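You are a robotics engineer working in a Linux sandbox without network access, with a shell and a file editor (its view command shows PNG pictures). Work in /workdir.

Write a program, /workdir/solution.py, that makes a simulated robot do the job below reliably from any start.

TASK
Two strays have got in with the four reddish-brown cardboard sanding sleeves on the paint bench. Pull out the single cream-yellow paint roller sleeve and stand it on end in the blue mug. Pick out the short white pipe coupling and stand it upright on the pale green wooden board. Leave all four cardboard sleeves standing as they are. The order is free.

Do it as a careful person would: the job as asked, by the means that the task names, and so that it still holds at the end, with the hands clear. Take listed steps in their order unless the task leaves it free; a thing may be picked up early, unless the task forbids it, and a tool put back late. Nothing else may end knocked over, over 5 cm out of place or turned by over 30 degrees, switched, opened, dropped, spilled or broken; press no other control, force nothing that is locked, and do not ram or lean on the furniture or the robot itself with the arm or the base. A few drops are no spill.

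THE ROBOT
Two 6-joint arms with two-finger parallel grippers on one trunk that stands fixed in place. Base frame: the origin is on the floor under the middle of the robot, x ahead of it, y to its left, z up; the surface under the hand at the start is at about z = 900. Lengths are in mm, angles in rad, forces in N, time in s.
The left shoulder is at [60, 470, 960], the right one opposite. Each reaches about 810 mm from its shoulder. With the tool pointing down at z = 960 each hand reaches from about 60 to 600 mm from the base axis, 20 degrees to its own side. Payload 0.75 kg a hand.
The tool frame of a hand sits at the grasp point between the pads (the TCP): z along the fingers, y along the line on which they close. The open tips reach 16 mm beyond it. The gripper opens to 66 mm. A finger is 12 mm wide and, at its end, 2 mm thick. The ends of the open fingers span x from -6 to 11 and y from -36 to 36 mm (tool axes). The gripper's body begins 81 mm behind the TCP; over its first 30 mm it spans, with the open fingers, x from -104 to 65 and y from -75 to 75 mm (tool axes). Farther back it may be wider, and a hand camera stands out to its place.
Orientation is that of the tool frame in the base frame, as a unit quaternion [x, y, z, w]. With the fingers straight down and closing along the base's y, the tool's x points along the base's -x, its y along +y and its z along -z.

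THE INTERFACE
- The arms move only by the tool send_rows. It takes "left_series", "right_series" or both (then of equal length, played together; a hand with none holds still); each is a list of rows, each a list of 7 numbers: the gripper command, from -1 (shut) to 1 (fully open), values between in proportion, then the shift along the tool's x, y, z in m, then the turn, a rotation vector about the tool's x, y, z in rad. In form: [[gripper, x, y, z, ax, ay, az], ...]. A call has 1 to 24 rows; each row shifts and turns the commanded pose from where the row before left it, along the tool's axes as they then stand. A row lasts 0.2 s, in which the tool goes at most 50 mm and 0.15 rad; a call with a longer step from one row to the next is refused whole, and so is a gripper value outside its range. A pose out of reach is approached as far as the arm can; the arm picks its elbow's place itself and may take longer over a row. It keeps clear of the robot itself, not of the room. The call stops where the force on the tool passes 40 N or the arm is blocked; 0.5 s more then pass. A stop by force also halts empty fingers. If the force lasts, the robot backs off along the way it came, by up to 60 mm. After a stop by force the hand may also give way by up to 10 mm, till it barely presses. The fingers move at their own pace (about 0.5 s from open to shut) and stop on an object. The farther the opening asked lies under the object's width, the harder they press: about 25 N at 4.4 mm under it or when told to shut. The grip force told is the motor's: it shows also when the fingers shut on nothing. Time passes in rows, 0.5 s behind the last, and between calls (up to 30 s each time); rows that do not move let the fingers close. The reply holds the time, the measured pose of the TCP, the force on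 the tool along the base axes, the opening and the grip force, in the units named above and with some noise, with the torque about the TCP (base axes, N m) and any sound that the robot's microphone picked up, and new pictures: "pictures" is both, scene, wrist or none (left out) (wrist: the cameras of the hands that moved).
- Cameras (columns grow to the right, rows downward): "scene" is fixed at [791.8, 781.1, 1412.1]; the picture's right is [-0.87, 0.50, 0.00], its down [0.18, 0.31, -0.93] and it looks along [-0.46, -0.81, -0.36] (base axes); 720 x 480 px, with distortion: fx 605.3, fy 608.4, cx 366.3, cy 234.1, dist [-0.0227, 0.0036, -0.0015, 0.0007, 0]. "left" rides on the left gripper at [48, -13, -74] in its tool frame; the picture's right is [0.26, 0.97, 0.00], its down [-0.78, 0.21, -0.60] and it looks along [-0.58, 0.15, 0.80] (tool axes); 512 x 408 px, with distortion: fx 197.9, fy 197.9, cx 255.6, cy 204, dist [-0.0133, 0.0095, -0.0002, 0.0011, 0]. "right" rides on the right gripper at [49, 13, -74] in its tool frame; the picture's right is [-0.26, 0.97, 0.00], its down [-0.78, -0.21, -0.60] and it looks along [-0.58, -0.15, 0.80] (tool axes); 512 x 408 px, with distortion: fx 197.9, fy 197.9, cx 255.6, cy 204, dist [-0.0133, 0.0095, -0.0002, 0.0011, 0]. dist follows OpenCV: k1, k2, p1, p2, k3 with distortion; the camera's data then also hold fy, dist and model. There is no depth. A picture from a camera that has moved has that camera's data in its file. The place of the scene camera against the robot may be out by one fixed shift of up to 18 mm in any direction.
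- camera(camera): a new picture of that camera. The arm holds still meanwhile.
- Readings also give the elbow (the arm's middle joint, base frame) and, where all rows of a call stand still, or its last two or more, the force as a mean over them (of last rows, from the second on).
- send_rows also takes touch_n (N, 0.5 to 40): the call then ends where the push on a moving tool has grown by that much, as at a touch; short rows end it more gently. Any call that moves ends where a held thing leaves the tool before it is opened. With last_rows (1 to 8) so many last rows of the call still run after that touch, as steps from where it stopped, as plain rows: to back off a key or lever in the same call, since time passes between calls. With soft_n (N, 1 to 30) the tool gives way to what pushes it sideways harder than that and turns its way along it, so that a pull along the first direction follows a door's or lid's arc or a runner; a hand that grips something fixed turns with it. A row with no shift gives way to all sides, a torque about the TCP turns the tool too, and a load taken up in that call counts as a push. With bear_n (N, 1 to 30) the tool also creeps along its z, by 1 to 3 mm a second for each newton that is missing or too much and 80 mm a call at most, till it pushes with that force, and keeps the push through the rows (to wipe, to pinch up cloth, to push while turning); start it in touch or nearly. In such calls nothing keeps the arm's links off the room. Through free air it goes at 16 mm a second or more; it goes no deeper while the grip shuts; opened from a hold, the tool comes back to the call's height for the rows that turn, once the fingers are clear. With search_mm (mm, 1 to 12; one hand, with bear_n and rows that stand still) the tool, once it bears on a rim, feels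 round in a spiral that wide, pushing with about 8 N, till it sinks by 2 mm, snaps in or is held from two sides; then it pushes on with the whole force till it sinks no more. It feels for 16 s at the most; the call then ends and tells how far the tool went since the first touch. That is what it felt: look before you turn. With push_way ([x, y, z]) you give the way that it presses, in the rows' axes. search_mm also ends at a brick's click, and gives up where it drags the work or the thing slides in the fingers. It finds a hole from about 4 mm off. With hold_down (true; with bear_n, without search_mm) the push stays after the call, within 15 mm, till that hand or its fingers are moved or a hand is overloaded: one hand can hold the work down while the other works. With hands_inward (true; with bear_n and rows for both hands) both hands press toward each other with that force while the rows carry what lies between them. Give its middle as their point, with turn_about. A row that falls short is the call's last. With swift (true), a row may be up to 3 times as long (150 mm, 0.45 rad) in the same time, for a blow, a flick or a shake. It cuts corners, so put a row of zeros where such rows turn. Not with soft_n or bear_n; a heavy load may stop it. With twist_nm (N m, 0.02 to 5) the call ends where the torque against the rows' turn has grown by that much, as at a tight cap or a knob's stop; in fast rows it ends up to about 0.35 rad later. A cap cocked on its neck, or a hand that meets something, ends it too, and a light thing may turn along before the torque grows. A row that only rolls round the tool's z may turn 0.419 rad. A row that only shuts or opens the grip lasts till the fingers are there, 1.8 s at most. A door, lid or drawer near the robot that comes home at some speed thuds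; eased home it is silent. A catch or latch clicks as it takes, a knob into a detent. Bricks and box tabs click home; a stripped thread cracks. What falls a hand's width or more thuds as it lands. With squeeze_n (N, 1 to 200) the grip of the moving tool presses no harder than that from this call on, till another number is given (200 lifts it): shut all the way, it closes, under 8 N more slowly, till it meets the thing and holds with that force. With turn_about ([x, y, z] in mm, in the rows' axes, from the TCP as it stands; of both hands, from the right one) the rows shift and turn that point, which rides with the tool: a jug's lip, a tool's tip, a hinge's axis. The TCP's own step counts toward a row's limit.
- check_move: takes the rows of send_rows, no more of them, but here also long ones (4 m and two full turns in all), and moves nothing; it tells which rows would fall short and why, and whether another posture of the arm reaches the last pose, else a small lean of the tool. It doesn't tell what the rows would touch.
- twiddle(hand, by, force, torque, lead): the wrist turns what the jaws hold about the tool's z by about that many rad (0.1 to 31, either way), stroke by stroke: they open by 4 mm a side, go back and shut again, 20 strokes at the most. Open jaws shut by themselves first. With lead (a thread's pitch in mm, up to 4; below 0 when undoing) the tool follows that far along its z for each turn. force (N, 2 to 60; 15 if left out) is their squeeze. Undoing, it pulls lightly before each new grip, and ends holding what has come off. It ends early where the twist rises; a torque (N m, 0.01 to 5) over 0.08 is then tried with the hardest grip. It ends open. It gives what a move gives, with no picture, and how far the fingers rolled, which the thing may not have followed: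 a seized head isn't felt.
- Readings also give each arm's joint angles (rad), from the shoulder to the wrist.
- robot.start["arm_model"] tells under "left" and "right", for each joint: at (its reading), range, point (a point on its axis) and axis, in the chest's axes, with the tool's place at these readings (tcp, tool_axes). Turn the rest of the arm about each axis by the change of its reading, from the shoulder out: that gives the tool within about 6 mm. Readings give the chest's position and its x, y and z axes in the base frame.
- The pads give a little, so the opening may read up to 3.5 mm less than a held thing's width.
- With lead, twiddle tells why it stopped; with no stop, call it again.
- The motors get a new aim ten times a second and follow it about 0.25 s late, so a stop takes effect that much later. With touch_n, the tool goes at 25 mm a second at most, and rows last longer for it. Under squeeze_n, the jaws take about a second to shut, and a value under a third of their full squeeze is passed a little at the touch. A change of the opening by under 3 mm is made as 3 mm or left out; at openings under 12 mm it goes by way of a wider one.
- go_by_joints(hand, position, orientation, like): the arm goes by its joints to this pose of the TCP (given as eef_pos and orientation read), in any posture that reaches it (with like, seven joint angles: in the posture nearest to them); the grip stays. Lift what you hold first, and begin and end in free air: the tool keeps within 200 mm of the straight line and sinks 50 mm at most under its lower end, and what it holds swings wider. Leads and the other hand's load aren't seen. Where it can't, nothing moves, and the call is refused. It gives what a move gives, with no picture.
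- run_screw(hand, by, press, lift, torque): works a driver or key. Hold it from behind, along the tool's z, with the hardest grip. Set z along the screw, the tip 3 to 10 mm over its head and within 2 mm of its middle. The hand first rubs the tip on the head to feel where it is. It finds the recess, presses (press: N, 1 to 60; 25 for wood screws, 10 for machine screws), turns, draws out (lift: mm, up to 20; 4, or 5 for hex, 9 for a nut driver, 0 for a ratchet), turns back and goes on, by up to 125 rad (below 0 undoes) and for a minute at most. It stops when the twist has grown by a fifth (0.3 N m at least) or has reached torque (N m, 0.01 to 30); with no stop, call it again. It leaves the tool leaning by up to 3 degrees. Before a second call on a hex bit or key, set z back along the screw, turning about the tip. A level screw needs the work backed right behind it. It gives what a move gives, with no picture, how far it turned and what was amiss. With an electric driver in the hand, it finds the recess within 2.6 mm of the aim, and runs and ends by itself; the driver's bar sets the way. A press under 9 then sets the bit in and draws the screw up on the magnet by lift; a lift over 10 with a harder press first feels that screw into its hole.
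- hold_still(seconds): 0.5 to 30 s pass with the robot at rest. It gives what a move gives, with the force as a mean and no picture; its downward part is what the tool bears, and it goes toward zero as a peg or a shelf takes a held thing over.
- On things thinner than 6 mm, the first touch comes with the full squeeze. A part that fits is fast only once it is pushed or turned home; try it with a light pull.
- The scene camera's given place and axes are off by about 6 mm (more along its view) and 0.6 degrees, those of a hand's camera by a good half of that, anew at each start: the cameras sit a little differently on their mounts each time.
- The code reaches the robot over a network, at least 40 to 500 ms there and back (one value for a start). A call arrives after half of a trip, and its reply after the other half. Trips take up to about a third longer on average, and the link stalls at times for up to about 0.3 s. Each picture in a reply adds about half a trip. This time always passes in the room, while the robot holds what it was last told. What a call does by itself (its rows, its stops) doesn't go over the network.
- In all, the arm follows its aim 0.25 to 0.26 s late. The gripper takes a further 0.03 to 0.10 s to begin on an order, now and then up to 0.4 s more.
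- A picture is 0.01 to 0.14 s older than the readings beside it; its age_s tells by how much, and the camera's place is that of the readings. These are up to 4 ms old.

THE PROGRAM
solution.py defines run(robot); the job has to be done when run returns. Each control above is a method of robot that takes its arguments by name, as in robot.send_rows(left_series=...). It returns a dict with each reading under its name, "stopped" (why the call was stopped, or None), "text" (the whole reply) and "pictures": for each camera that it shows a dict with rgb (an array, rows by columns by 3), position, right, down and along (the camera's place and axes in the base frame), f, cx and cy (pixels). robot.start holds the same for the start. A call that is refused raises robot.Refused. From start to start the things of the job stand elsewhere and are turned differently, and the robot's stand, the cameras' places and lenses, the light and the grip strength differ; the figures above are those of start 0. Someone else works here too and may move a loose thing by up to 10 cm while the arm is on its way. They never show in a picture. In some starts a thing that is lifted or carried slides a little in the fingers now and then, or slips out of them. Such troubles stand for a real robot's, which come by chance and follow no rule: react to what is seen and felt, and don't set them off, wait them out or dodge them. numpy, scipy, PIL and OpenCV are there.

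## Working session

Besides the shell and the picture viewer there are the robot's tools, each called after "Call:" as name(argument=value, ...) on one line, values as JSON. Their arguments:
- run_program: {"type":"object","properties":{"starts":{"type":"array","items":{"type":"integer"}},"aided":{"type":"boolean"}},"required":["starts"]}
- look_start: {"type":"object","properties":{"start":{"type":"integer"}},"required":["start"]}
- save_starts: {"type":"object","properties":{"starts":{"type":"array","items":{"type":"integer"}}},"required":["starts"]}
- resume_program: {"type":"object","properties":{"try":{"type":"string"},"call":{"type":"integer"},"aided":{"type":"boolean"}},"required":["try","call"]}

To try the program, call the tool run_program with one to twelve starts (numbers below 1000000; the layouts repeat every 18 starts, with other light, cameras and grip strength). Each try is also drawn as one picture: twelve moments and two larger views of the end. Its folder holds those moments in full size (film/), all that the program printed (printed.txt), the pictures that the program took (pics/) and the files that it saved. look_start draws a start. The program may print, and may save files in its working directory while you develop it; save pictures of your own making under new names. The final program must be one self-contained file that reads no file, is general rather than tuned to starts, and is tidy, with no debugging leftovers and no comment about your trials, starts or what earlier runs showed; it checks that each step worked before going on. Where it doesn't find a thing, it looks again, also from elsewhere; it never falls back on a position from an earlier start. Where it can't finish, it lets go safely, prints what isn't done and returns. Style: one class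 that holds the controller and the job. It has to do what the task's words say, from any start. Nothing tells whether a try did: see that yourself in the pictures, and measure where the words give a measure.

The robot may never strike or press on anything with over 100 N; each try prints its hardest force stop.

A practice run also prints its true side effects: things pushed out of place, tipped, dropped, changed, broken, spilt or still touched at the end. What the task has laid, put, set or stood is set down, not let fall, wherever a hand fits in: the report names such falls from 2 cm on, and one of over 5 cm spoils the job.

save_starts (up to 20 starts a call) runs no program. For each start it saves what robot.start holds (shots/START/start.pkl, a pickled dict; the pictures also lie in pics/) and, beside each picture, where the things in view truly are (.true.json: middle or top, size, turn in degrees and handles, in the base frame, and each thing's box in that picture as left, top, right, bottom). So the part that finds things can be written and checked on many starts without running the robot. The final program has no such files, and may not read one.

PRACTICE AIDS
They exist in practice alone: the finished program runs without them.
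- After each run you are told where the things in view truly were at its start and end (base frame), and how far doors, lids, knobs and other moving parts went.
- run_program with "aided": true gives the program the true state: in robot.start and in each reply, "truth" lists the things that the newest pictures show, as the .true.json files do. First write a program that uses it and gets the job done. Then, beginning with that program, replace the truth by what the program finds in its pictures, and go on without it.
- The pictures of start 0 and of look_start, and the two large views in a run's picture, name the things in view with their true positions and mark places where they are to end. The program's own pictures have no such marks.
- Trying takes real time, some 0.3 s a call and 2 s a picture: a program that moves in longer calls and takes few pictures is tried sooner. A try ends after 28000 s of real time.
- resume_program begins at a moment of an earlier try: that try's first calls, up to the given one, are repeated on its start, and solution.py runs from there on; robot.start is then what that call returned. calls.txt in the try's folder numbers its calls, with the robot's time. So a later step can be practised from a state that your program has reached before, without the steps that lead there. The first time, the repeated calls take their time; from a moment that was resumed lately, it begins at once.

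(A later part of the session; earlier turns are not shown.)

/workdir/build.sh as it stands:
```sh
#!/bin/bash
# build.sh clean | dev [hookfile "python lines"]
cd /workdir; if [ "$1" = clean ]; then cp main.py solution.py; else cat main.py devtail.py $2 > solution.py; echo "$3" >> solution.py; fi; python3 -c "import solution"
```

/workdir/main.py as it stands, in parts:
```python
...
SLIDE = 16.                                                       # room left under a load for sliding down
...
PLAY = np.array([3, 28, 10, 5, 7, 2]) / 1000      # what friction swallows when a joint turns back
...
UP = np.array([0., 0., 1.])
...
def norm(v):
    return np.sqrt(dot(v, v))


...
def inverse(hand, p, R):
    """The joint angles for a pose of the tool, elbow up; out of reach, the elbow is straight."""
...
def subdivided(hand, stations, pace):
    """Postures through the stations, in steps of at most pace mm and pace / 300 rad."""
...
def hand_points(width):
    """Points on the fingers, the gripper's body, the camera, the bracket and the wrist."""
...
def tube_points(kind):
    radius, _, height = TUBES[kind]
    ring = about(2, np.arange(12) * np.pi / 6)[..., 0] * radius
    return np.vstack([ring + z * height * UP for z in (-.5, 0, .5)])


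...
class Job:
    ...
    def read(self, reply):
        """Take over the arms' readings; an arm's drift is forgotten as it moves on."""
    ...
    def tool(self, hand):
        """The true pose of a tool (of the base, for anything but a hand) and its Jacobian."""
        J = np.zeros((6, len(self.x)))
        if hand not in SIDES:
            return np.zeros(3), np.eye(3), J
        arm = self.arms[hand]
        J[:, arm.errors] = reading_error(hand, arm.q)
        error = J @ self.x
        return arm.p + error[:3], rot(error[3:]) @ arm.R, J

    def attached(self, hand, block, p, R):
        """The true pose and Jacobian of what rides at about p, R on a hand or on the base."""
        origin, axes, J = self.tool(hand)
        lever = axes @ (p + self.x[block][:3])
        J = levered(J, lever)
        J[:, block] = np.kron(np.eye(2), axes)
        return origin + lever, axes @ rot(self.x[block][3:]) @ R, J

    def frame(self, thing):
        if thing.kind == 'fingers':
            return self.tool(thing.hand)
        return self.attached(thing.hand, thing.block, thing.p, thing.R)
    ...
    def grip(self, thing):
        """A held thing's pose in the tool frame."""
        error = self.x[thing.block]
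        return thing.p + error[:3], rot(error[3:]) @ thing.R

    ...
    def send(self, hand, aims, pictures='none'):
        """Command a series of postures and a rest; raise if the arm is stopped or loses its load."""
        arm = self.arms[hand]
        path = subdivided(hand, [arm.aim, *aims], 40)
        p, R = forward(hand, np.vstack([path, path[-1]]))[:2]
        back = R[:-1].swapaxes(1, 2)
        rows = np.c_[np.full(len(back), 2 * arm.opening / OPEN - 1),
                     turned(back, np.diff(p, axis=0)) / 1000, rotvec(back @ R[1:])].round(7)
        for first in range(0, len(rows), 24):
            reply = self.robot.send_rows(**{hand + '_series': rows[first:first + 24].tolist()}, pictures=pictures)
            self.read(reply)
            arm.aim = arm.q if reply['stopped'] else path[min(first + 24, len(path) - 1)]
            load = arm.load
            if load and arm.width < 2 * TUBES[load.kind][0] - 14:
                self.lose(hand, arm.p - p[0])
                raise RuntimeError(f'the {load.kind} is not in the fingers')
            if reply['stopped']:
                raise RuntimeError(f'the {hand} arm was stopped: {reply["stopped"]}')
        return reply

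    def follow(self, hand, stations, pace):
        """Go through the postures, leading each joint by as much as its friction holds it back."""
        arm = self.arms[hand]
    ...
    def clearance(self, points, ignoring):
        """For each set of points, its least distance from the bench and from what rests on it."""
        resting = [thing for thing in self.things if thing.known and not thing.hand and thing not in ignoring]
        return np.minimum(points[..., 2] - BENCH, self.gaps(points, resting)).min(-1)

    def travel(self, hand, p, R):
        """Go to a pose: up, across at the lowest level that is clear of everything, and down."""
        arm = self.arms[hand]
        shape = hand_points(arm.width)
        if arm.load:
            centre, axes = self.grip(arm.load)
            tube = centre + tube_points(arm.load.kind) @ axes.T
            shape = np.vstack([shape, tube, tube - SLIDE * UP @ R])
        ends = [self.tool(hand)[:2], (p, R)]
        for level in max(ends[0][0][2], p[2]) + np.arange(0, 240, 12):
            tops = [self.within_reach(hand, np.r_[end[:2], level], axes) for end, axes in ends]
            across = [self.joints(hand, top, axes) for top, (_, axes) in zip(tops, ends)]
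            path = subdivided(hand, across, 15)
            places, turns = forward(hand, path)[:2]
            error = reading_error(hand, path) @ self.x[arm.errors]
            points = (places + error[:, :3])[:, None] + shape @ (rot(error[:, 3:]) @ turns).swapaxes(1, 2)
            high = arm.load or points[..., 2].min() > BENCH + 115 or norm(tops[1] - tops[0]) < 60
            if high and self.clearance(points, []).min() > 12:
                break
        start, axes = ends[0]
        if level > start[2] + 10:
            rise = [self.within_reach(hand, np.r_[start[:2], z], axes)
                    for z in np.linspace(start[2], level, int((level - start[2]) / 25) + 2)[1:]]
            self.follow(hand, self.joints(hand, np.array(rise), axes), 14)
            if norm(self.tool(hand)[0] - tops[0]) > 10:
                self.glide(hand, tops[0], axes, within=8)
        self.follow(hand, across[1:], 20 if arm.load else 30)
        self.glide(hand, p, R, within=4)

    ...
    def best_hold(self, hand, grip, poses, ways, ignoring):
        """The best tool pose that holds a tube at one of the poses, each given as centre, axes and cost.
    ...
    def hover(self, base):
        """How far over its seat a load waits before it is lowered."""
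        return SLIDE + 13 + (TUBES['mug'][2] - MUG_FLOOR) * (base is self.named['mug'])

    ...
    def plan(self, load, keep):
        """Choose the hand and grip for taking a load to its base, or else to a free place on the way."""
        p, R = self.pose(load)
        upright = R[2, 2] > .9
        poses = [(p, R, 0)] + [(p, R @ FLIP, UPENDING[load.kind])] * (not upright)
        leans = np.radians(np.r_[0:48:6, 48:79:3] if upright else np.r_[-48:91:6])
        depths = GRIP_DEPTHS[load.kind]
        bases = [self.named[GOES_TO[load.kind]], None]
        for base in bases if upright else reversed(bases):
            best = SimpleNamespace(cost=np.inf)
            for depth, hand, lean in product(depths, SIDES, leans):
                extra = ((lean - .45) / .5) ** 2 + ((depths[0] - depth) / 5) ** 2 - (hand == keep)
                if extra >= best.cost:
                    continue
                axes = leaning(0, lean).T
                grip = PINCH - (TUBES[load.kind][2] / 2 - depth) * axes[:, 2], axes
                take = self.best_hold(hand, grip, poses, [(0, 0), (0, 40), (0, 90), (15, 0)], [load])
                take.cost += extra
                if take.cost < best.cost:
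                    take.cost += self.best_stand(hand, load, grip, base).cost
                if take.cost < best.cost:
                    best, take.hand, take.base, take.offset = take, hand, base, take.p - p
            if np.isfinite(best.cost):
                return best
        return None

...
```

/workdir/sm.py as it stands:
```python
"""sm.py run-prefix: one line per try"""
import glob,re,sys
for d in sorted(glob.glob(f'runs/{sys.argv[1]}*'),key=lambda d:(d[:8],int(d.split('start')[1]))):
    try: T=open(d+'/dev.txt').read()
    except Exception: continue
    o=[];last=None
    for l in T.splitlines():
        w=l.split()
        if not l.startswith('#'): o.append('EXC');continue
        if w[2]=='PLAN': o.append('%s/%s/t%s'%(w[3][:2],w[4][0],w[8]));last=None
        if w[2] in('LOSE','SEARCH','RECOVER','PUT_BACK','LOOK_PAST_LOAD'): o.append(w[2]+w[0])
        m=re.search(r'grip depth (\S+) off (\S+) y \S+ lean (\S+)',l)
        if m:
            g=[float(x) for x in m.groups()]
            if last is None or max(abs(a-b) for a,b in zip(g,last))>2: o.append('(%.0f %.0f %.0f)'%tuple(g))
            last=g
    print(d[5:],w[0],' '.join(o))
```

```bash
cd /workdir && cp main.py main_012.py && python3 - <<'E'
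s=open('main.py').read()
def rep(a,b):
    global s
    assert s.count(a)==1,a
    s=s.replace(a,b)
rep('''        """Command a series of postures and a rest; raise if the arm is stopped or loses its load."""''',
    '''        """Command a series of postures and a rest; raise if the arm meets something or loses its load."""''')
rep('''            if reply['stopped']:
                raise RuntimeError(f'the {hand} arm was stopped: {reply["stopped"]}')
        return reply
''','''            if reply['stopped']:
                if self.in_free_air(hand) and arm.q[2] < .9:
                    break       # on a stretched arm, friction alone can pass for a force
                raise RuntimeError(f'the {hand} arm has met something')
        return reply
''')
rep('''        arm = self.arms[hand]
        lead, farthest, aims = arm.aim - arm.q, arm.q, []
        for q in subdivided(hand, [arm.q, *stations], pace)[1:]:
            turns_back = (farthest - q) * arm.side > .002
            arm.side = np.where(turns_back, -arm.side, arm.side)
            lead = lead + turns_back * arm.side * PLAY
            farthest = np.where((q - farthest) * arm.side > 0, q, farthest)
            aims.append(q + lead)
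        arm.parked = False
        self.send(hand, aims)
''','''        arm = self.arms[hand]
        arm.parked = False
        for slower in (1, 2, 3):
            path = subdivided(hand, [arm.q, *stations], pace / slower)[1:]
            lead, farthest, aims = arm.aim - arm.q, arm.q, []
            for q in path:
                turns_back = (farthest - q) * arm.side > .002
                arm.side = np.where(turns_back, -arm.side, arm.side)
                lead = lead + turns_back * arm.side * PLAY
                farthest = np.where((q - farthest) * arm.side > 0, q, farthest)
                aims.append(q + lead)
            if not self.send(hand, aims)['stopped']:
                return
            stations = path[norm(path - arm.q).argmin():]
        raise RuntimeError(f'the {hand} arm does not get on')
''')
rep('''    def travel(self, hand, p, R):
        """Go to a pose: up, across at the lowest level that is clear of everything, and down."""
        arm = self.arms[hand]
        shape = hand_points(arm.width)
        if arm.load:
            centre, axes = self.grip(arm.load)
            tube = centre + tube_points(arm.load.kind) @ axes.T
            shape = np.vstack([shape, tube, tube - SLIDE * UP @ R])
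''','''    def load_points(self, hand):
        """Points on what a hand holds, in tool axes."""
        load = self.arms[hand].load
        if not load:
            return np.zeros((0, 3))
        centre, axes = self.grip(load)
        return centre + tube_points(load.kind) @ axes.T

    def in_free_air(self, hand):
        p, R, _ = self.tool(hand)
        shape = np.vstack([hand_points(self.arms[hand].width), self.load_points(hand)])
        return self.clearance(p + shape @ R.T, []) > 10

    def travel(self, hand, p, R):
        """Go to a pose: up, across at the lowest level that is clear of everything, and down."""
        arm, tube = self.arms[hand], self.load_points(hand)
        shape = np.vstack([hand_points(arm.width), tube, tube - SLIDE * UP @ R])
''')
rep('''        arm = self.arms[hand]
        (p, R), (centre, axes) = arm.taken_at, self.grip(arm.load)
        points = p + (centre + tube_points(arm.load.kind) @ axes.T) @ R.T
''','''        p, R = self.arms[hand].taken_at
        points = p + self.load_points(hand) @ R.T
''')
rep('''                take = self.best_hold(hand, grip, poses, [(0, 0), (0, 40), (0, 90), (15, 0)], [load])
''','''                ways = [(0, 0), (0, 40), (0, 90), (self.hover(base) / 2, 0)]
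                take = self.best_hold(hand, grip, poses, ways, [load])
''')
open('main.py','w').write(s)
E
./build.sh dev; cat t6.py; python3 t6.py $(seq 0 17) 43 2>&1 | cut -c1-200
```

```text
from t1 import *
for i in map(int,sys.argv[1:]):
    s=pickle.load(open(f'shots/{i}/start.pkl','rb'));job=M.Job(NS(start=s));job.first_look();o=[]
    for k in M.GOES_TO:
        t=time.time()
        if not(job.named[k].known and job.named[M.GOES_TO[k]].known): continue
        r=job.plan(job.named[k],None);o.append('%s %s cost %.1f tilt %.0f az %.0f %s %s %.1fs'%(k,r.hand,r.cost,np.degrees(np.arccos(-r.R[2,2])),np.degrees(np.arctan2(-r.R[0,1],r.R[1,1])),r.base and r.base.kind,(job.joints(r.hand,r.p,r.R)*57.3).round(),time.time()-t))
    print(i,' | '.join(o))
0 roller right cost 0.0 tilt 24 az 37 mug [40. 24. 78. -2. 53.  4.] 0.1s | coupling left cost 1.4 tilt 36 az -60 board [-56.  53.  46.   2.  46.   5.] 0.2s
1 roller right cost 0.1 tilt 30 az 30 mug [30. 39. 56.  0. 55. -0.] 0.1s | coupling left cost 2.7 tilt 48 az -45 board [-47.  61.  38.   2.  34.  -3.] 0.3s
2 roller right cost 0.1 tilt 30 az 52 mug [50. 38. 58.  1. 54. -3.] 0.1s | coupling left cost 1.3 tilt 36 az -37 board [-37.  53.  48.  -2.  43.   1.] 0.2s
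3 roller right cost 0.8 tilt 48 az 30 mug [35. 34. 72. -8. 26. 10.] 0.1s | coupling left cost 4.2 tilt 60 az -45 board [-35.  68.  30. -21.  23.  24.] 0.2s
4 roller right cost 0.0 tilt 24 az 45 mug [42. 28. 73. -0. 55. -7.] 0.1s | coupling left cost 1.1 tilt 18 az -45 board [-45.  36.  71.  -1.  55.   0.] 0.2s
5 roller right cost 0.0 tilt 24 az 60 mug [ 45.  34.  63.   6.  59. -20.] 0.1s | coupling left cost 1.1 tilt 18 az -52 board [-52.  40.  65.  -3.  57.   2.] 0.2s
6 roller right cost 0.0 tilt 24 az 45 mug [42. 28. 72.  0. 58. -4.] 0.1s | coupling left cost 1.1 tilt 18 az -37 board [-47.  36.  70.  -2.  57.  -7.] 0.2s
7 roller right cost 0.6 tilt 42 az 30 mug [27. 46. 50.  2. 42. -4.] 0.1s | coupling left cost 6.2 tilt 57 az -23 board [-39.  69.  26.  27.  32. -33.] 0.3s
8 roller right cost 0.1 tilt 36 az 52 mug [53. 33. 68. -3. 45.  0.] 0.1s | coupling left cost 1.1 tilt 24 az -38 board [-41.  47.  53.   3.  55.  -3.] 0.2s
9 roller right cost 3.7 tilt 36 az 45 mug [ 38.  39.  60.   5.  45. -12.] 0.2s | coupling left cost 1.1 tilt 24 az -38 board [-42.  46.  55.   3.  55.  -1.] 0.2s
10 coupling left cost 1.1 tilt 18 az -45 board [-40.  41.  62.  -0.  60.   8.] 0.2s
11 roller right cost 0.0 tilt 24 az 45 mug [46. 35. 61. -3. 62.  3.] 0.1s | coupling left cost 1.1 tilt 18 az -45 board [-45.  41.  62.   0.  59.  -1.] 0.2s
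12 roller right cost 1.0 tilt 30 az 112 mug [ 46.  44.  48.  28.  76. -70.] 0.1s | coupling left cost 1.1 tilt 18 az -45 board [-46.  14. 102.   1.  47.  -2.] 0.2s
13 roller right cost 0.0 tilt 30 az 30 mug [34. 37. 61. -4. 53.  3.] 0.1s | coupling right cost 4.4 tilt 60 az 8 board [ 48.  67.  32. -58.  43.  69.] 0.3s
14 roller right cost 0.0 tilt 30 az 37 mug [37. 35. 62.  0. 53. -2.] 0.1s | coupling left cost 1.3 tilt 36 az -45 board [-44.  51.  51.   2.  42.   2.] 0.1s
15 roller right cost 0.0 tilt 24 az 37 mug [39. 29. 70.  0. 56.  2.] 0.1s | coupling left cost 1.5 tilt 42 az -52 board [-48.  53.  50.  -5.  36.   7.] 0.2s
16 roller right cost 0.0 tilt 30 az 52 mug [52. 38. 59.  0. 54. -1.] 0.1s | coupling left cost 1.1 tilt 18 az -38 board [-35.  47.  53.  -3.  63.   4.] 0.2s
17 roller right cost 0.1 tilt 24 az 8 mug [ 26.  31.  68. -10.  59.  21.] 0.1s | coupling right cost 1.4 tilt 36 az 30 board [ 41.  40.  70. -12.  36.  17.] 0.2s
43 roller right cost 0.5 tilt 42 az 30 mug [30. 45. 52. -2. 40.  3.] 0.1s | coupling left cost 3.2 tilt 48 az -37 board [-34.  66.  27.  -5.  39.   6.] 0.2s
```

```bash
cd /workdir && sed -i 's/return self.clearance(p + shape @ R.T, \[\]) > 10/return self.clearance(p + shape @ R.T, []) > 3/' main.py && ./build.sh dev
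```

```text
(no output)
```

Call:
run_program(starts=[43,61,79,97,39,57,49,67], aided=true)

```text
start 43: the program ran to its end; ended at 123 s after 80 calls; force stops 0; side effects: none; picture: runs/013_start43/film.png
truly, at the start (base frame, mm): small roller sleeve middle [631.0, -145.0, 950.0], turned 27.0 degrees; mug middle [560.0, -354.0, 947.0], turned -70.0 degrees; drain coupling middle [667.0, 49.0, 922.0], turned 121.0 degrees; old painted drawer front middle [529.0, 218.0, 909.0], turned 174.0 degrees; sanding sleeve middle [732.0, -138.0, 950.0], turned -13.0 degrees; sanding sleeve middle [717.0, -43.0, 950.0], turned -134.0 degrees; sanding sleeve middle [870.0, -75.0, 950.0], turned -119.0 degrees; sanding sleeve middle [768.0, 93.0, 950.0], turned 13.0 degrees; primed drawer front middle [556.0, 500.0, 909.0], turned -88.0 degrees; grout sponge middle [478.0, 780.0, 916.0]
truly, at the end (base frame, mm): small roller sleeve middle [554.0, -337.0, 957.0], turned 13.0 degrees; mug middle [560.0, -354.0, 947.0], turned -70.0 degrees; drain coupling middle [528.0, 217.0, 940.0], turned 128.0 degrees; old painted drawer front middle [529.0, 218.0, 909.0], turned 174.0 degrees; sanding sleeve middle [732.0, -138.0, 950.0], turned -13.0 degrees; sanding sleeve middle [717.0, -43.0, 950.0], turned -134.0 degrees; sanding sleeve middle [870.0, -75.0, 950.0], turned -119.0 degrees; sanding sleeve middle [768.0, 93.0, 950.0], turned 13.0 degrees; sanding pad middle [498.0, -520.0, 914.0], turned -80.0 degrees; primed drawer front middle [556.0, 500.0, 909.0], turned -88.0 degrees
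truly, parts that move: finishing drawer slides from 0 (shut) to 340 (open) mm: 0 at the start, 0 to 0 on the way, 0 at the end; water spray bottle trigger turns from 0 (shut) to 20 (open) degrees: -0 at the start, -0 to -0 on the way, -0 at the end; masking drawer slides from 0 (shut) to 340 (open) mm: 0 at the start, 0 to 0 on the way, 0 at the end

start 61: the program ran to its end; ended at 134 s after 84 calls; force stops 0; side effects: none; picture: runs/013_start61/film.png
truly, at the start (base frame, mm): small roller sleeve middle [631.0, -145.0, 950.0], turned 27.0 degrees; mug middle [560.0, -354.0, 947.0], turned -70.0 degrees; drain coupling middle [667.0, 49.0, 922.0], turned 121.0 degrees; old painted drawer front middle [529.0, 218.0, 909.0], turned 174.0 degrees; sanding sleeve middle [732.0, -138.0, 950.0], turned -13.0 degrees; sanding sleeve middle [717.0, -43.0, 950.0], turned -134.0 degrees; sanding sleeve middle [870.0, -75.0, 950.0], turned -119.0 degrees; sanding sleeve middle [768.0, 93.0, 950.0], turned 13.0 degrees; primed drawer front middle [556.0, 500.0, 909.0], turned -88.0 degrees; sanding pad middle [498.0, -520.0, 914.0], turned -80.0 degrees
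truly, at the end (base frame, mm): small roller sleeve middle [551.0, -337.0, 957.0], turned 18.0 degrees; mug middle [560.0, -354.0, 947.0], turned -70.0 degrees; drain coupling middle [530.0, 219.0, 940.0], turned 134.0 degrees; old painted drawer front middle [529.0, 218.0, 909.0], turned 174.0 degrees; sanding sleeve middle [732.0, -138.0, 950.0], turned -13.0 degrees; sanding sleeve middle [717.0, -43.0, 950.0], turned -134.0 degrees; sanding sleeve middle [870.0, -75.0, 950.0], turned -119.0 degrees; sanding sleeve middle [768.0, 93.0, 950.0], turned 13.0 degrees; sanding pad middle [498.0, -520.0, 914.0], turned -80.0 degrees; primed drawer front middle [556.0, 500.0, 909.0], turned -88.0 degrees
truly, parts that move: finishing drawer slides from 0 (shut) to 340 (open) mm: 0 at the start, 0 to 0 on the way, 0 at the end; water spray bottle trigger turns from 0 (shut) to 20 (open) degrees: -0 at the start, -0 to -0 on the way, -0 at the end; masking drawer slides from 0 (shut) to 340 (open) mm: 0 at the start, 0 to 0 on the way, 0 at the end

start 79: the program ran to its end; ended at 173 s after 107 calls; force stops 0; side effects: none; picture: runs/013_start79/film.png
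truly, at the start (base frame, mm): small roller sleeve middle [631.0, -145.0, 950.0], turned 27.0 degrees; mug middle [560.0, -354.0, 947.0], turned -70.0 degrees; drain coupling middle [667.0, 49.0, 922.0], turned 121.0 degrees; old painted drawer front middle [529.0, 218.0, 909.0], turned 174.0 degrees; sanding sleeve middle [732.0, -138.0, 950.0], turned -13.0 degrees; sanding sleeve middle [717.0, -43.0, 950.0], turned -134.0 degrees; sanding sleeve middle [870.0, -75.0, 950.0], turned -119.0 degrees; sanding sleeve middle [768.0, 93.0, 950.0], turned 13.0 degrees; primed drawer front middle [556.0, 500.0, 909.0], turned -88.0 degrees; grout sponge middle [478.0, 780.0, 916.0]
truly, at the end (base frame, mm): small roller sleeve middle [554.0, -337.0, 957.0], turned 15.0 degrees; mug middle [560.0, -354.0, 947.0], turned -70.0 degrees; drain coupling middle [531.0, 217.0, 940.0], turned 151.0 degrees; old painted drawer front middle [529.0, 218.0, 909.0], turned 174.0 degrees; sanding sleeve middle [732.0, -138.0, 950.0], turned -13.0 degrees; sanding sleeve middle [717.0, -43.0, 950.0], turned -134.0 degrees; sanding sleeve middle [870.0, -75.0, 950.0], turned -119.0 degrees; sanding sleeve middle [768.0, 93.0, 950.0], turned 13.0 degrees; sanding pad middle [498.0, -520.0, 914.0], turned -80.0 degrees; primed drawer front middle [556.0, 500.0, 909.0], turned -88.0 degrees
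truly, parts that move: finishing drawer slides from 0 (shut) to 340 (open) mm: 0 at the start, 0 to 0 on the way, 0 at the end; water spray bottle trigger turns from 0 (shut) to 20 (open) degrees: -0 at the start, -0 to -0 on the way, -0 at the end; masking drawer slides from 0 (shut) to 340 (open) mm: 0 at the start, 0 to 0 on the way, 0 at the end
Trouble: the coupling is not in the fingers.

start 97: the program ran to its end; ended at 115 s after 74 calls; force stops 0; side effects: none; picture: runs/013_start97/film.png
truly, at the start (base frame, mm): small roller sleeve middle [631.0, -145.0, 950.0], turned 27.0 degrees; mug middle [560.0, -354.0, 947.0], turned -70.0 degrees; drain coupling middle [667.0, 49.0, 922.0], turned 121.0 degrees; old painted drawer front middle [529.0, 218.0, 909.0], turned 174.0 degrees; sanding sleeve middle [732.0, -138.0, 950.0], turned -13.0 degrees; sanding sleeve middle [717.0, -43.0, 950.0], turned -134.0 degrees; sanding sleeve middle [870.0, -75.0, 950.0], turned -119.0 degrees; sanding sleeve middle [768.0, 93.0, 950.0], turned 13.0 degrees; primed drawer front middle [556.0, 500.0, 909.0], turned -88.0 degrees; sanding pad middle [498.0, -520.0, 914.0], turned -80.0 degrees; grout sponge middle [478.0, 780.0, 916.0]
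truly, at the end (base frame, mm): small roller sleeve middle [553.0, -338.0, 957.0], turned 14.0 degrees; mug middle [560.0, -354.0, 947.0], turned -70.0 degrees; drain coupling middle [527.0, 217.0, 940.0], turned 103.0 degrees; old painted drawer front middle [529.0, 218.0, 909.0], turned 174.0 degrees; sanding sleeve middle [732.0, -138.0, 950.0], turned -13.0 degrees; sanding sleeve middle [717.0, -43.0, 950.0], turned -134.0 degrees; sanding sleeve middle [870.0, -75.0, 950.0], turned -119.0 degrees; sanding sleeve middle [768.0, 93.0, 950.0], turned 13.0 degrees; sanding pad middle [498.0, -520.0, 914.0], turned -80.0 degrees; primed drawer front middle [556.0, 500.0, 909.0], turned -88.0 degrees
truly, parts that move: finishing drawer slides from 0 (shut) to 340 (open) mm: 0 at the start, 0 to 0 on the way, 0 at the end; water spray bottle trigger turns from 0 (shut) to 20 (open) degrees: -0 at the start, -0 to -0 on the way, -0 at the end; masking drawer slides from 0 (shut) to 340 (open) mm: 0 at the start, 0 to 0 on the way, 0 at the end

start 39: the program ran to its end; ended at 191 s after 98 calls; force stops 1, the hardest at 62 N; side effects: none; picture: runs/013_start39/film.png
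truly, at the start (base frame, mm): small roller sleeve middle [551.0, -110.0, 950.0], turned -33.0 degrees; mug middle [633.0, -266.0, 947.0], turned -120.0 degrees; drain coupling middle [640.0, 22.0, 922.0], turned 58.0 degrees; old painted drawer front middle [493.0, 237.0, 909.0], turned 33.0 degrees; sanding sleeve middle [706.0, -107.0, 950.0], turned 12.0 degrees; sanding sleeve middle [731.0, -23.0, 950.0], turned 91.0 degrees; sanding sleeve middle [816.0, -60.0, 950.0], turned 180.0 degrees; sanding sleeve middle [780.0, 169.0, 950.0], turned -19.0 degrees; sanding pad middle [448.0, -470.0, 914.0], turned -80.0 degrees
truly, at the end (base frame, mm): small roller sleeve middle [644.0, -248.0, 957.0], turned -44.0 degrees; mug middle [633.0, -266.0, 947.0], turned -120.0 degrees; drain coupling middle [491.0, 233.0, 940.0], turned 50.0 degrees; old painted drawer front middle [493.0, 237.0, 909.0], turned 33.0 degrees; sanding sleeve middle [706.0, -107.0, 950.0], turned 12.0 degrees; sanding sleeve middle [731.0, -23.0, 950.0], turned 91.0 degrees; sanding sleeve middle [816.0, -60.0, 950.0], turned 180.0 degrees; sanding sleeve middle [780.0, 169.0, 950.0], turned -19.0 degrees; sanding pad middle [448.0, -470.0, 914.0], turned -80.0 degrees; primed drawer front middle [544.0, 550.0, 909.0], turned -88.0 degrees; masking drawer middle [532.0, 350.0, 700.0], slid to 0.0 (shut 0.0, open 340.0); paint brush middle [705.0, 345.0, 908.0], turned 88.0 degrees
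truly, parts that move: finishing drawer slides from 0 (shut) to 340 (open) mm: 0 at the start, 0 to 0 on the way, 0 at the end; heat gun trigger slides from 0 (shut) to 8 (open) mm: -0 at the start, -0 to -0 on the way, -0 at the end; water spray bottle trigger turns from 0 (shut) to 20 (open) degrees: -0 at the start, -0 to -0 on the way, -0 at the end; masking drawer slides from 0 (shut) to 340 (open) mm: 0 at the start, 0 to 0 on the way, 0 at the end
Trouble: the left arm has met something.

start 57: the program ran to its end; ended at 264 s after 138 calls; force stops 0; side effects: none; picture: runs/013_start57/film.png
truly, at the start (base frame, mm): small roller sleeve middle [551.0, -110.0, 950.0], turned -32.0 degrees; mug middle [633.0, -266.0, 947.0], turned -120.0 degrees; drain coupling middle [640.0, 22.0, 922.0], turned 58.0 degrees; old painted drawer front middle [493.0, 237.0, 909.0], turned 34.0 degrees; sanding sleeve middle [706.0, -107.0, 950.0], turned 12.0 degrees; sanding sleeve middle [731.0, -23.0, 950.0], turned 91.0 degrees; sanding sleeve middle [816.0, -60.0, 950.0], turned 180.0 degrees; sanding sleeve middle [780.0, 169.0, 950.0], turned -19.0 degrees; sanding pad middle [448.0, -470.0, 914.0], turned -80.0 degrees
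truly, at the end (base frame, mm): small roller sleeve middle [642.0, -250.0, 957.0], turned -47.0 degrees; mug middle [633.0, -266.0, 947.0], turned -119.0 degrees; drain coupling middle [490.0, 234.0, 940.0], turned 52.0 degrees; old painted drawer front middle [493.0, 237.0, 909.0], turned 34.0 degrees; sanding sleeve middle [706.0, -107.0, 950.0], turned 12.0 degrees; sanding sleeve middle [731.0, -23.0, 950.0], turned 91.0 degrees; sanding sleeve middle [816.0, -60.0, 950.0], turned 180.0 degrees; sanding sleeve middle [780.0, 169.0, 950.0], turned -19.0 degrees; sanding pad middle [448.0, -470.0, 914.0], turned -80.0 degrees
truly, parts that move: finishing drawer slides from 0 (shut) to 340 (open) mm: 0 at the start, 0 to 0 on the way, 0 at the end; heat gun trigger slides from 0 (shut) to 8 (open) mm: -0 at the start, -0 to -0 on the way, -0 at the end; water spray bottle trigger turns from 0 (shut) to 20 (open) degrees: -0 at the start, -0 to -0 on the way, -0 at the end; masking drawer slides from 0 (shut) to 340 (open) mm: 0 at the start, 0 to 0 on the way, 0 at the end

start 49: the program ran to its end; ended at 154 s after 103 calls; force stops 0; side effects: none; picture: runs/013_start49/film.png
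truly, at the start (base frame, mm): small roller sleeve middle [550.0, -159.0, 950.0], turned -180.0 degrees; mug middle [531.0, -309.0, 947.0], turned 47.0 degrees; drain coupling middle [627.0, -21.0, 922.0], turned -33.0 degrees; old painted drawer front middle [476.0, 144.0, 909.0], turned -164.0 degrees; sanding sleeve middle [681.0, -188.0, 950.0], turned 159.0 degrees; sanding sleeve middle [720.0, -22.0, 950.0], turned -133.0 degrees; sanding sleeve middle [849.0, -85.0, 950.0], turned 28.0 degrees; sanding sleeve middle [777.0, 91.0, 950.0], turned -131.0 degrees; primed drawer front middle [528.0, 500.0, 909.0], turned -88.0 degrees; sanding pad middle [448.0, -520.0, 914.0], turned -80.0 degrees; grout sponge middle [428.0, 780.0, 916.0]
truly, at the end (base frame, mm): small roller sleeve middle [520.0, -323.0, 957.0], turned 108.0 degrees; mug middle [531.0, -309.0, 947.0], turned 47.0 degrees; drain coupling middle [475.0, 144.0, 940.0], turned -21.0 degrees; old painted drawer front middle [476.0, 144.0, 909.0], turned -164.0 degrees; sanding sleeve middle [681.0, -188.0, 950.0], turned 159.0 degrees; sanding sleeve middle [720.0, -22.0, 950.0], turned -133.0 degrees; sanding sleeve middle [849.0, -85.0, 950.0], turned 28.0 degrees; sanding sleeve middle [777.0, 91.0, 950.0], turned -131.0 degrees; sanding pad middle [448.0, -520.0, 914.0], turned -80.0 degrees; primed drawer front middle [528.0, 500.0, 909.0], turned -88.0 degrees
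truly, parts that move: finishing drawer slides from 0 (shut) to 340 (open) mm: 0 at the start, 0 to 0 on the way, 0 at the end; water spray bottle trigger turns from 0 (shut) to 20 (open) degrees: -0 at the start, -0 to -0 on the way, -0 at the end; masking drawer slides from 0 (shut) to 340 (open) mm: 0 at the start, 0 to 0 on the way, 0 at the end

start 67: the program ran to its end; ended at 218 s after 168 calls; force stops 0; side effects: none; picture: runs/013_start67/film.png
truly, at the start (base frame, mm): small roller sleeve middle [550.0, -159.0, 950.0], turned -180.0 degrees; mug middle [531.0, -309.0, 947.0], turned 47.0 degrees; drain coupling middle [627.0, -21.0, 922.0], turned -33.0 degrees; old painted drawer front middle [476.0, 144.0, 909.0], turned -164.0 degrees; sanding sleeve middle [681.0, -188.0, 950.0], turned 159.0 degrees; sanding sleeve middle [720.0, -22.0, 950.0], turned -133.0 degrees; sanding sleeve middle [849.0, -85.0, 950.0], turned 28.0 degrees; sanding sleeve middle [777.0, 91.0, 950.0], turned -131.0 degrees; primed drawer front middle [528.0, 500.0, 909.0], turned -88.0 degrees; grout sponge middle [428.0, 780.0, 916.0]; sanding pad middle [448.0, -520.0, 914.0], turned -80.0 degrees
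truly, at the end (base frame, mm): small roller sleeve middle [518.0, -324.0, 957.0], turned 171.0 degrees; mug middle [531.0, -309.0, 947.0], turned 47.0 degrees; drain coupling middle [477.0, 146.0, 940.0], turned 5.0 degrees; old painted drawer front middle [476.0, 144.0, 909.0], turned -164.0 degrees; sanding sleeve middle [681.0, -188.0, 950.0], turned 159.0 degrees; sanding sleeve middle [720.0, -22.0, 950.0], turned -133.0 degrees; sanding sleeve middle [849.0, -85.0, 950.0], turned 28.0 degrees; sanding sleeve middle [777.0, 91.0, 950.0], turned -131.0 degrees; sanding pad middle [448.0, -520.0, 914.0], turned -80.0 degrees; primed drawer front middle [528.0, 500.0, 909.0], turned -88.0 degrees
truly, parts that move: finishing drawer slides from 0 (shut) to 340 (open) mm: 0 at the start, 0 to 0 on the way, 0 at the end; water spray bottle trigger turns from 0 (shut) to 20 (open) degrees: -0 at the start, -0 to -0 on the way, -0 at the end; masking drawer slides from 0 (shut) to 340 (open) mm: 0 at the start, 0 to 0 on the way, 0 at the end
Trouble: the fingers could not be brought round the coupling.
```

```bash
cd /workdir && python3 sm.py 013; awk '/PICK coupling/{f=1} f' runs/013_start39/dev.txt | cut -c1-230 | head -50
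```

```text
013_start39 #98 ro/r/t48 (14 -0 48) co/l/t60 (21 -0 60) RECOVER#94
013_start43 #80 ro/r/t42 (14 -1 42) co/l/t51 co/l/t42 (21 -1 42)
013_start49 #103 ro/r/t30 ro/r/t24 (-1 0 23) PUT_BACK#26 ro/r/t18 (17 -0 18) co/r/t57 (19 0 57)
013_start57 #138 ro/r/t48 (14 0 48) co/l/t60 co/l/t57 (0 -0 55) PUT_BACK#70 co/l/t60 (20 -1 60)
013_start61 #84 ro/r/t42 ro/r/t48 ro/r/t36 (14 -2 36) (14 -4 34) co/l/t51 (21 -1 49)
013_start67 #168 ro/r/t30 (14 -1 30) co/r/t57 co/r/t60 co/r/t60 co/r/t60 co/r/t60 RECOVER#105 co/r/t60 co/r/t60 (20 0 60)
013_start79 #107 ro/r/t48 (16 0 48) co/l/t51 co/l/t51 SEARCH#51 co/l/t36 (3 1 35) LOSE#71 RECOVER#71 co/l/t36 (19 -0 36) (17 -1 35)
013_start97 #74 ro/r/t48 (15 -1 48) (12 -1 47) (7 -1 46) co/l/t51 (20 -1 50) (20 0 48)
#36 55s PICK coupling
#36 55s PLAN coupling left cost 3.5 tilt 60 az -30 board [-39.9  61.8  41.9  25.8  19.6 -33.2]
#36 55s travel right [ 270. -410. 1170.]
#39 62s   glide r [ 270. -410. 1170.] err [ 0.4  0.9 -0.7] 0.4deg n 1 F [1.2, 2.3, 5.8] w 66.0
#39 62s travel left [551.5  72.8 989.4]
#42 71s   glide l [551.5  72.8 989.4] err [ 0.4 -0.7 -2.8] 0.5deg n 2 F [9.6, -12.7, -3.8] w 66.0
#43 72s LOOK mu 644,-250,948 e-2,1,-1 | ro 646,-249,957 e-2,1,-0 | bo 493,240,909 e0,-3,0 | co 642,23,922 e-2,-1,-0 | sl 4
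#43 72s       l:fi97/91/1 l:mu99/69/6 l:co91/91/11 s:mu78/52/2 s:ro99/59/1 s:bo94/94/2 s:co98/98/1
#45 76s   glide l [590.4  53.4 962.9] err [ 1.2 -0.  -0.8] 0.2deg n 2 F [-12.7, 10.7, 2.7] w 66.0
#46 76s LOOK mu 644,-250,948 e-2,1,-1 | ro?646,-248,957 e-2,0,-0 | bo?493,240,909 e0,-3,0 | co 642,23,922 e-2,-1,-0 | sl 4
#46 76s       l:fi99/97/1 l:mu99/47/1 l:co91/90/2
#47 78s   glide l [612.7  40.5 948. ] err [-0.5 -0.3 -0.9] 0.1deg n 1 F [-14.3, 13.9, 2.4] w 66.0
#48 79s LOOK mu 644,-250,948 e-2,1,-1 | ro?646,-248,957 e-2,0,-0 | bo?493,240,909 e0,-3,0 | co 642,24,922 e-2,-2,-0 | sl 4
#48 79s       l:fi99/93/1 l:mu99/33/0 l:co90/81/1
#49 81s   glide l [636.5  26.7 932. ] err [ 0.6  0.9 -0.8] 0.3deg n 1 F [-17.3, 15.4, 1.8] w 66.0
#50 82s LOOK mu?644,-250,948 e-2,1,-1 | ro?646,-248,957 e-2,0,-0 | bo?492,240,909 e1,-3,0 | co?642,24,922 e-2,-2,-0 | sl 4
#50 82s       l:fi97/97/0 l:co58/52/- l:co*59/47/-
#51 82s LOOK mu 644,-250,948 e-2,1,-1 | ro 646,-248,957 e-2,0,0 | bo 492,240,909 e1,-3,0 | co 642,24,922 e-2,-2,-0 | sl 4
#51 82s       s:mu80/53/2 s:ro99/59/1 s:bo95/95/2 s:co99/83/1
#52 83s   glide l [636.4  26.8 932. ] err [ 0.2 -0.3 -0.9] 0.3deg n 1 F [-11.4, 10.5, 0.9] w 66.0
#53 84s FINGERS 0 51.2 33.0
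#55 87s   glide l [637.3  26.9 956.8] err [2.  1.8 4.7] 0.8deg n 2 F [12.9, -11.7, -4.7] w 51.2
#56 88s LOOK mu?644,-250,948 e-2,1,-1 | ro?646,-248,957 e-2,0,0 | bo?493,240,909 e0,-3,0 | co?645,26,954 e-2,-2,-0 | grip depth 21.0 off -0.3 y 0.2 lean 59.8 roll -0.0 | sl 4
#56 88s       l:co50/42/- l:co*55/36/- l:co*48/36/- l:co*26/22/-
#57 88s LOOK mu 644,-250,948 e-2,1,-1 | ro 646,-248,957 e-2,0,0 | bo 492,240,909 e1,-3,0 | co 645,26,955 e-2,-2,-1 | grip depth 21.5 off -0.2 y 0.2 lean 60.4 roll 0.4 | sl 4
#57 88s       s:mu80/53/2 s:ro99/59/0 s:bo97/97/2 s:co91/76/0
#57 88s STAND left board
#57 88s travel left [487.4 243.2 977.5]
#60 95s   glide l [487.4 243.2 977.5] err [-0.7  0.7  1.3] 0.1deg n 1 F [-3.8, 0.3, 3.4] w 51.2
#61 96s LOOK mu 644,-250,948 e-2,1,-1 | ro 645,-248,957 e-1,0,0 | bo 494,240,909 e-1,-3,0 | co 489,240,969 t1.3 e-2,-5,-1 | grip depth 21.7 off -0.7 y -0.0 lean 59.1 roll -0.6 | sl 4
#61 96s       l:bo93/28/2 l:co92/68/2 s:mu79/53/2 s:ro99/59/0 s:bo97/74/2 s:co93/77/4
#62 97s   glide l [489.7 243.7 977.5] err [-1.1 -0.9 -0.5] 0.4deg n 1 F [-11.5, 4.3, 0.0] w 51.2
#63 98s LOOK mu?644,-250,948 e-2,1,-1 | ro?645,-248,957 e-1,0,0 | bo 494,240,909 e-1,-3,0 | co 492,240,970 t1.3 e-1,-6,-3 | grip depth 22.5 off -1.8 y -0.3 lean 58.1 roll -1.0 | sl 4
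#63 98s       l:bo93/28/1 l:co71/52/4 l:mu*0/0/-
#66 101s   glide l [490.8 243.2 955.8] err [-0.2  0.3 -0.6] 0.3deg n 3 F [14.6, -5.3, -3.7] w 51.2
#67 102s LOOK mu?644,-250,948 e-2,1,-1 | ro?645,-248,957 e-1,0,0 | bo 494,240,909 e-1,-3,0 | co 495,240,947 e-3,-6,-1 | grip depth 21.7 off -0.5 y -0.2 lean 58.2 roll -0.8 | sl 4
#67 102s       l:bo87/27/0 l:co85/65/3
#68 103s   glide l [489.7 243.9 947.1] err [-0.3 -1.3  3.1] 0.5deg n 1 F [-3.2, -1.8, 4.1] w 51.2
#68 103s RELEASE left
#69 104s FINGERS 66.0 66.0 0.0
#70 106s   glide l [485.7 245.3 991.5] err [1.4 1.7 0.2] 0.1deg n 1 F [2.3, 0.4, -4.5] w 66.0
#92 182s   glide l [ 437.1  286.8 1035.9] err [-216.3  104.7 -105.6] 99.8deg n 22 F [1.2, 0.4, -6.6] w 66.0
#93 182s LOOK mu 644,-250,948 e-2,1,-1 | ro 645,-248,957 e-1,0,0 | bo 494,240,909 e-1,-3,0 | co 492,238,941 e-1,-5,-1 | sl 4
#93 182s       l:fi99/66/7 s:mu78/52/2 s:ro99/59/0 s:bo97/97/2 s:co96/96/3
#93 182s travel left [ 270.  410. 1170.]
#94 185s RECOVER
#95 186s   glide l [301.9 385.7 964.8] err [-2.3  1.1  1.2] 1.4deg n 1 F [0.8, -2.4, -8.8] w 66.0
#96 189s   glide l [ 307.3  393.3 1045.3] err [0.9 1.9 0. ] 0.3deg n 1 F [-0.6, -2.0, -7.8] w 66.0
#97 190s FINGERS 66.0 66.0 0.0
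#98 190s LOOK mu 644,-250,948 e-2,1,-1 | ro 645,-248,957 e-1,0,0 | bo 494,240,909 e-1,-3,0 | co 492,238,941 e-1,-5,-1 | sl 4
```

View /workdir/runs/013_start39/film.png

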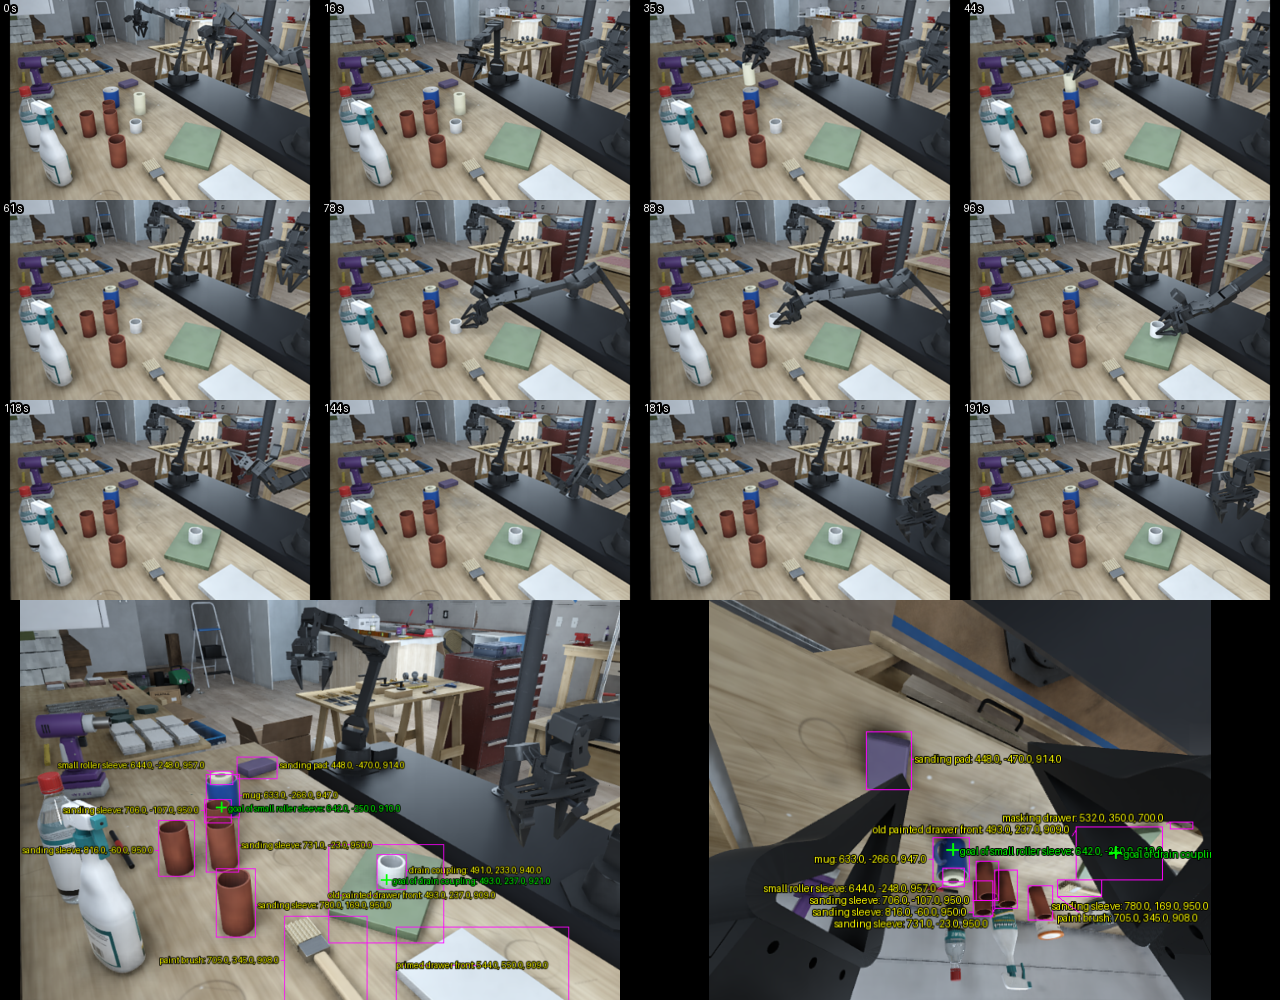

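```bash
cd /workdir && cat > jt.py <<'E'
import pickle,sys,numpy as np
from main import *
np.set_printoptions(suppress=True,precision=2,linewidth=200)
L=pickle.load(open(f'runs/{sys.argv[1]}/log.pkl','rb'))
for i in range(int(sys.argv[2]),int(sys.argv[3])+1):
    n,k,o=L[i];h='left' if 'left_series' in k else 'right'
    if n!='send_rows': continue
    p=np.array(o[h+'_eef_pos']);R=Rotation.from_quat(o[h+'_orientation']).as_matrix()
    print(i,h[0],len(k[h+'_series']),o['time_s'],p.round(),'F',o[h+'_contact_force'],inverse(h,p,R),np.array(o[h+'_joint angles'])[[0,1,3,4,5,6]],(o['stopped'] or '')[:60])
E
python3 jt.py 013_start39 66 97
```

```text
66 l 2 101.1 [494. 250. 954.] F [14.6, -5.3, -3.7] [-0.38  0.3   1.97  1.   -0.25 -0.91] [ 0.38  0.1   2.17 -1.   -0.25  0.91] 
67 l 1 101.9 [494. 250. 954.] F [12.2, -5.9, -4.1] [-0.38  0.3   1.97  1.   -0.25 -0.91] [ 0.38  0.1   2.17 -1.   -0.25  0.91] 
68 l 2 103.0 [493. 249. 949.] F [-3.2, -1.8, 4.1] [-0.39  0.31  1.98  0.93 -0.27 -0.84] [ 0.39  0.12  2.18 -0.93 -0.27  0.83] 
69 l 2 104.2 [492. 249. 948.] F [-3.0, 2.5, 2.3] [-0.39  0.31  1.98  0.94 -0.26 -0.85] [ 0.39  0.12  2.18 -0.93 -0.26  0.84] 
70 l 5 105.8 [490. 253. 991.] F [2.3, 0.4, -4.5] [-0.37  0.21  1.94  1.46 -0.23 -1.38] [ 0.38  0.02  2.14 -1.47 -0.23  1.39] 
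71 l 24 108.2 [505. 296. 992.] F [13.5, -4.5, -2.6] [-0.37  0.19  1.96  0.53 -0.01 -0.45] [ 0.37 -0.01  2.15 -0.69 -0.01  0.61] 
72 l 2 109.1 [498. 300. 996.] F [13.5, -4.6, -4.1] [-0.37  0.15  1.98  0.71 -0.01 -0.62] [ 0.37 -0.04  2.18 -0.69 -0.01  0.61] 
73 l 16 112.9 [ 472.  366. 1211.] F [11.9, -4.1, 1.2] [-0.38 -0.06  2.11 -0.36 -0.95  0.62] [ 0.38 -0.26  2.3   0.36 -0.95 -0.63] 
74 l 24 118.3 [ 320.  218. 1235.] F [-8.4, 3.2, -2.9] [-0.39 -0.16  2.15  0.79 -1.25 -0.47] [ 0.39 -0.36  2.35 -0.79 -1.25  0.47] 
75 l 24 123.5 [ 298.  355. 1336.] F [-6.1, 1.1, -1.9] [-0.35 -0.14  2.13  0.13 -1.82  0.4 ] [ 0.35 -0.34  2.33 -0.13 -1.82 -0.4 ] 
76 l 22 124.2 [ 300.  360. 1337.] F [-2.3, 0.4, -4.4] [-0.35 -0.14  2.13  0.1  -1.83  0.42] [ 0.35 -0.34  2.33 -0.1  -1.82 -0.42] 
77 l 24 125.2 [ 293.  375. 1342.] F [10.3, -5.4, 0.7] [-0.32 -0.18  2.14  0.08 -1.83  0.39] [ 0.33 -0.37  2.34 -0.08 -1.83 -0.39] 
78 l 24 126.0 [ 291.  376. 1344.] F [10.5, -4.2, 0.4] [-0.32 -0.18  2.15  0.08 -1.83  0.38] [ 0.32 -0.38  2.34 -0.08 -1.83 -0.38] 
79 l 24 126.8 [ 290.  378. 1344.] F [9.2, -2.7, 0.9] [-0.32 -0.19  2.15  0.08 -1.83  0.33] [ 0.32 -0.38  2.34 -0.07 -1.83 -0.33] 
80 l 24 132.4 [ 365.  254. 1221.] F [3.1, -1.7, -0.2] [-0.31 -0.19  2.19  0.7  -1.08  2.9 ] [ 0.31 -0.39  2.38 -0.7  -1.08 -2.9 ] 
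81 l 9 133.5 [ 378.  256. 1203.] F [-1.5, -0.2, -2.1] [-0.3  -0.19  2.19  0.74 -0.98  3.05] [ 0.3  -0.39  2.38 -0.74 -0.98 -3.05] 
82 l 24 138.9 [ 374.  260. 1206.] F [5.7, -2.5, 4.4] [-0.28 -0.19  2.2   0.73 -1.04  1.91] [ 0.28 -0.39  2.4  -0.73 -1.03 -1.91] 
83 l 24 144.3 [ 369.  263. 1205.] F [5.6, -2.7, 0.1] [-0.27 -0.19  2.22  0.73 -1.09  0.75] [ 0.26 -0.39  2.41 -0.73 -1.09 -0.75] 
84 l 24 149.7 [ 364.  267. 1209.] F [8.2, -2.4, 1.5] [-0.25 -0.19  2.23  0.73 -1.14 -0.41] [ 0.25 -0.39  2.43 -0.73 -1.14  0.41] 
85 l 24 155.1 [ 357.  270. 1211.] F [4.3, -3.0, -0.1] [-0.24 -0.19  2.24  0.73 -1.2  -1.57] [ 0.24 -0.39  2.44 -0.73 -1.2   1.57] 
86 l 24 160.5 [ 351.  274. 1213.] F [3.2, -3.2, 3.0] [-0.22 -0.19  2.26  0.73 -1.25 -2.73] [ 0.22 -0.39  2.45 -0.73 -1.26  2.73] 
87 l 24 162.6 [ 349.  275. 1214.] F [2.2, 0.6, 5.9] [-0.22 -0.19  2.26  0.72 -1.27 -3.05] [ 0.22 -0.39  2.46 -0.72 -1.27  3.05] 
88 l 24 168.0 [ 312.  234. 1068.] F [-5.7, 2.8, -2.1] [-0.23 -0.17  2.29  1.48 -1.04 -2.13] [ 0.23 -0.37  2.48 -1.48 -1.04  2.13] 
89 l 24 173.4 [249. 365. 914.] F [-3.1, 0.1, -0.4] [-0.24 -0.17  2.29 -0.34  1.03  1.08] [ 0.24 -0.36  2.48 -2.81 -1.03  2.06] 
90 l 24 175.8 [204. 418. 913.] F [-5.4, 3.2, -2.4] [-0.25 -0.16  2.28 -0.08  1.3   1.15] [ 0.25 -0.36  2.48 -3.06 -1.29  2.  ] 
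91 l 24 180.7 [218. 395. 928.] F [1.6, 0.5, -6.5] [-0.35 -0.15  2.21 -0.08  1.31  1.66] [ 0.35 -0.35  2.4  -3.06 -1.31  1.48] 
92 l 5 181.7 [220. 393. 930.] F [1.2, 0.4, -6.6] [-0.36 -0.16  2.2  -0.08  1.31  1.69] [ 0.36 -0.35  2.4  -3.06 -1.31  1.45] 
93 l 1 182.5 [220. 393. 930.] F [2.0, 1.5, -6.8] [-0.36 -0.16  2.2  -0.08  1.31  1.69] [ 0.36 -0.35  2.4  -3.06 -1.31  1.45] 
94 l 21 184.8 [300. 388. 919.] F [6.4, 0.0, 5.3] [-0.2   0.05  2.05 -0.18  1.16  1.75] [ 0.2  -0.15  2.24 -2.96 -1.16  1.39] stopped in row 7 (left hand): the force on the tool passed i
95 l 5 186.3 [299. 389. 965.] F [0.8, -2.4, -8.8] [-0.2  -0.04  1.97 -0.16  1.31  1.73] [ 0.2  -0.24  2.16 -2.98 -1.31  1.41] 
96 l 9 188.7 [ 308.  398. 1045.] F [-0.6, -2.0, -7.8] [-0.16 -0.08  1.73 -0.16  1.59  1.74] [ 0.17 -0.27  1.92 -2.99 -1.59  1.41] 
97 l 2 189.7 [ 308.  398. 1045.] F [0.9, -0.9, -6.9] [-0.16 -0.08  1.73 -0.16  1.59  1.74] [ 0.16 -0.27  1.92 -2.99 -1.59  1.41] 
```

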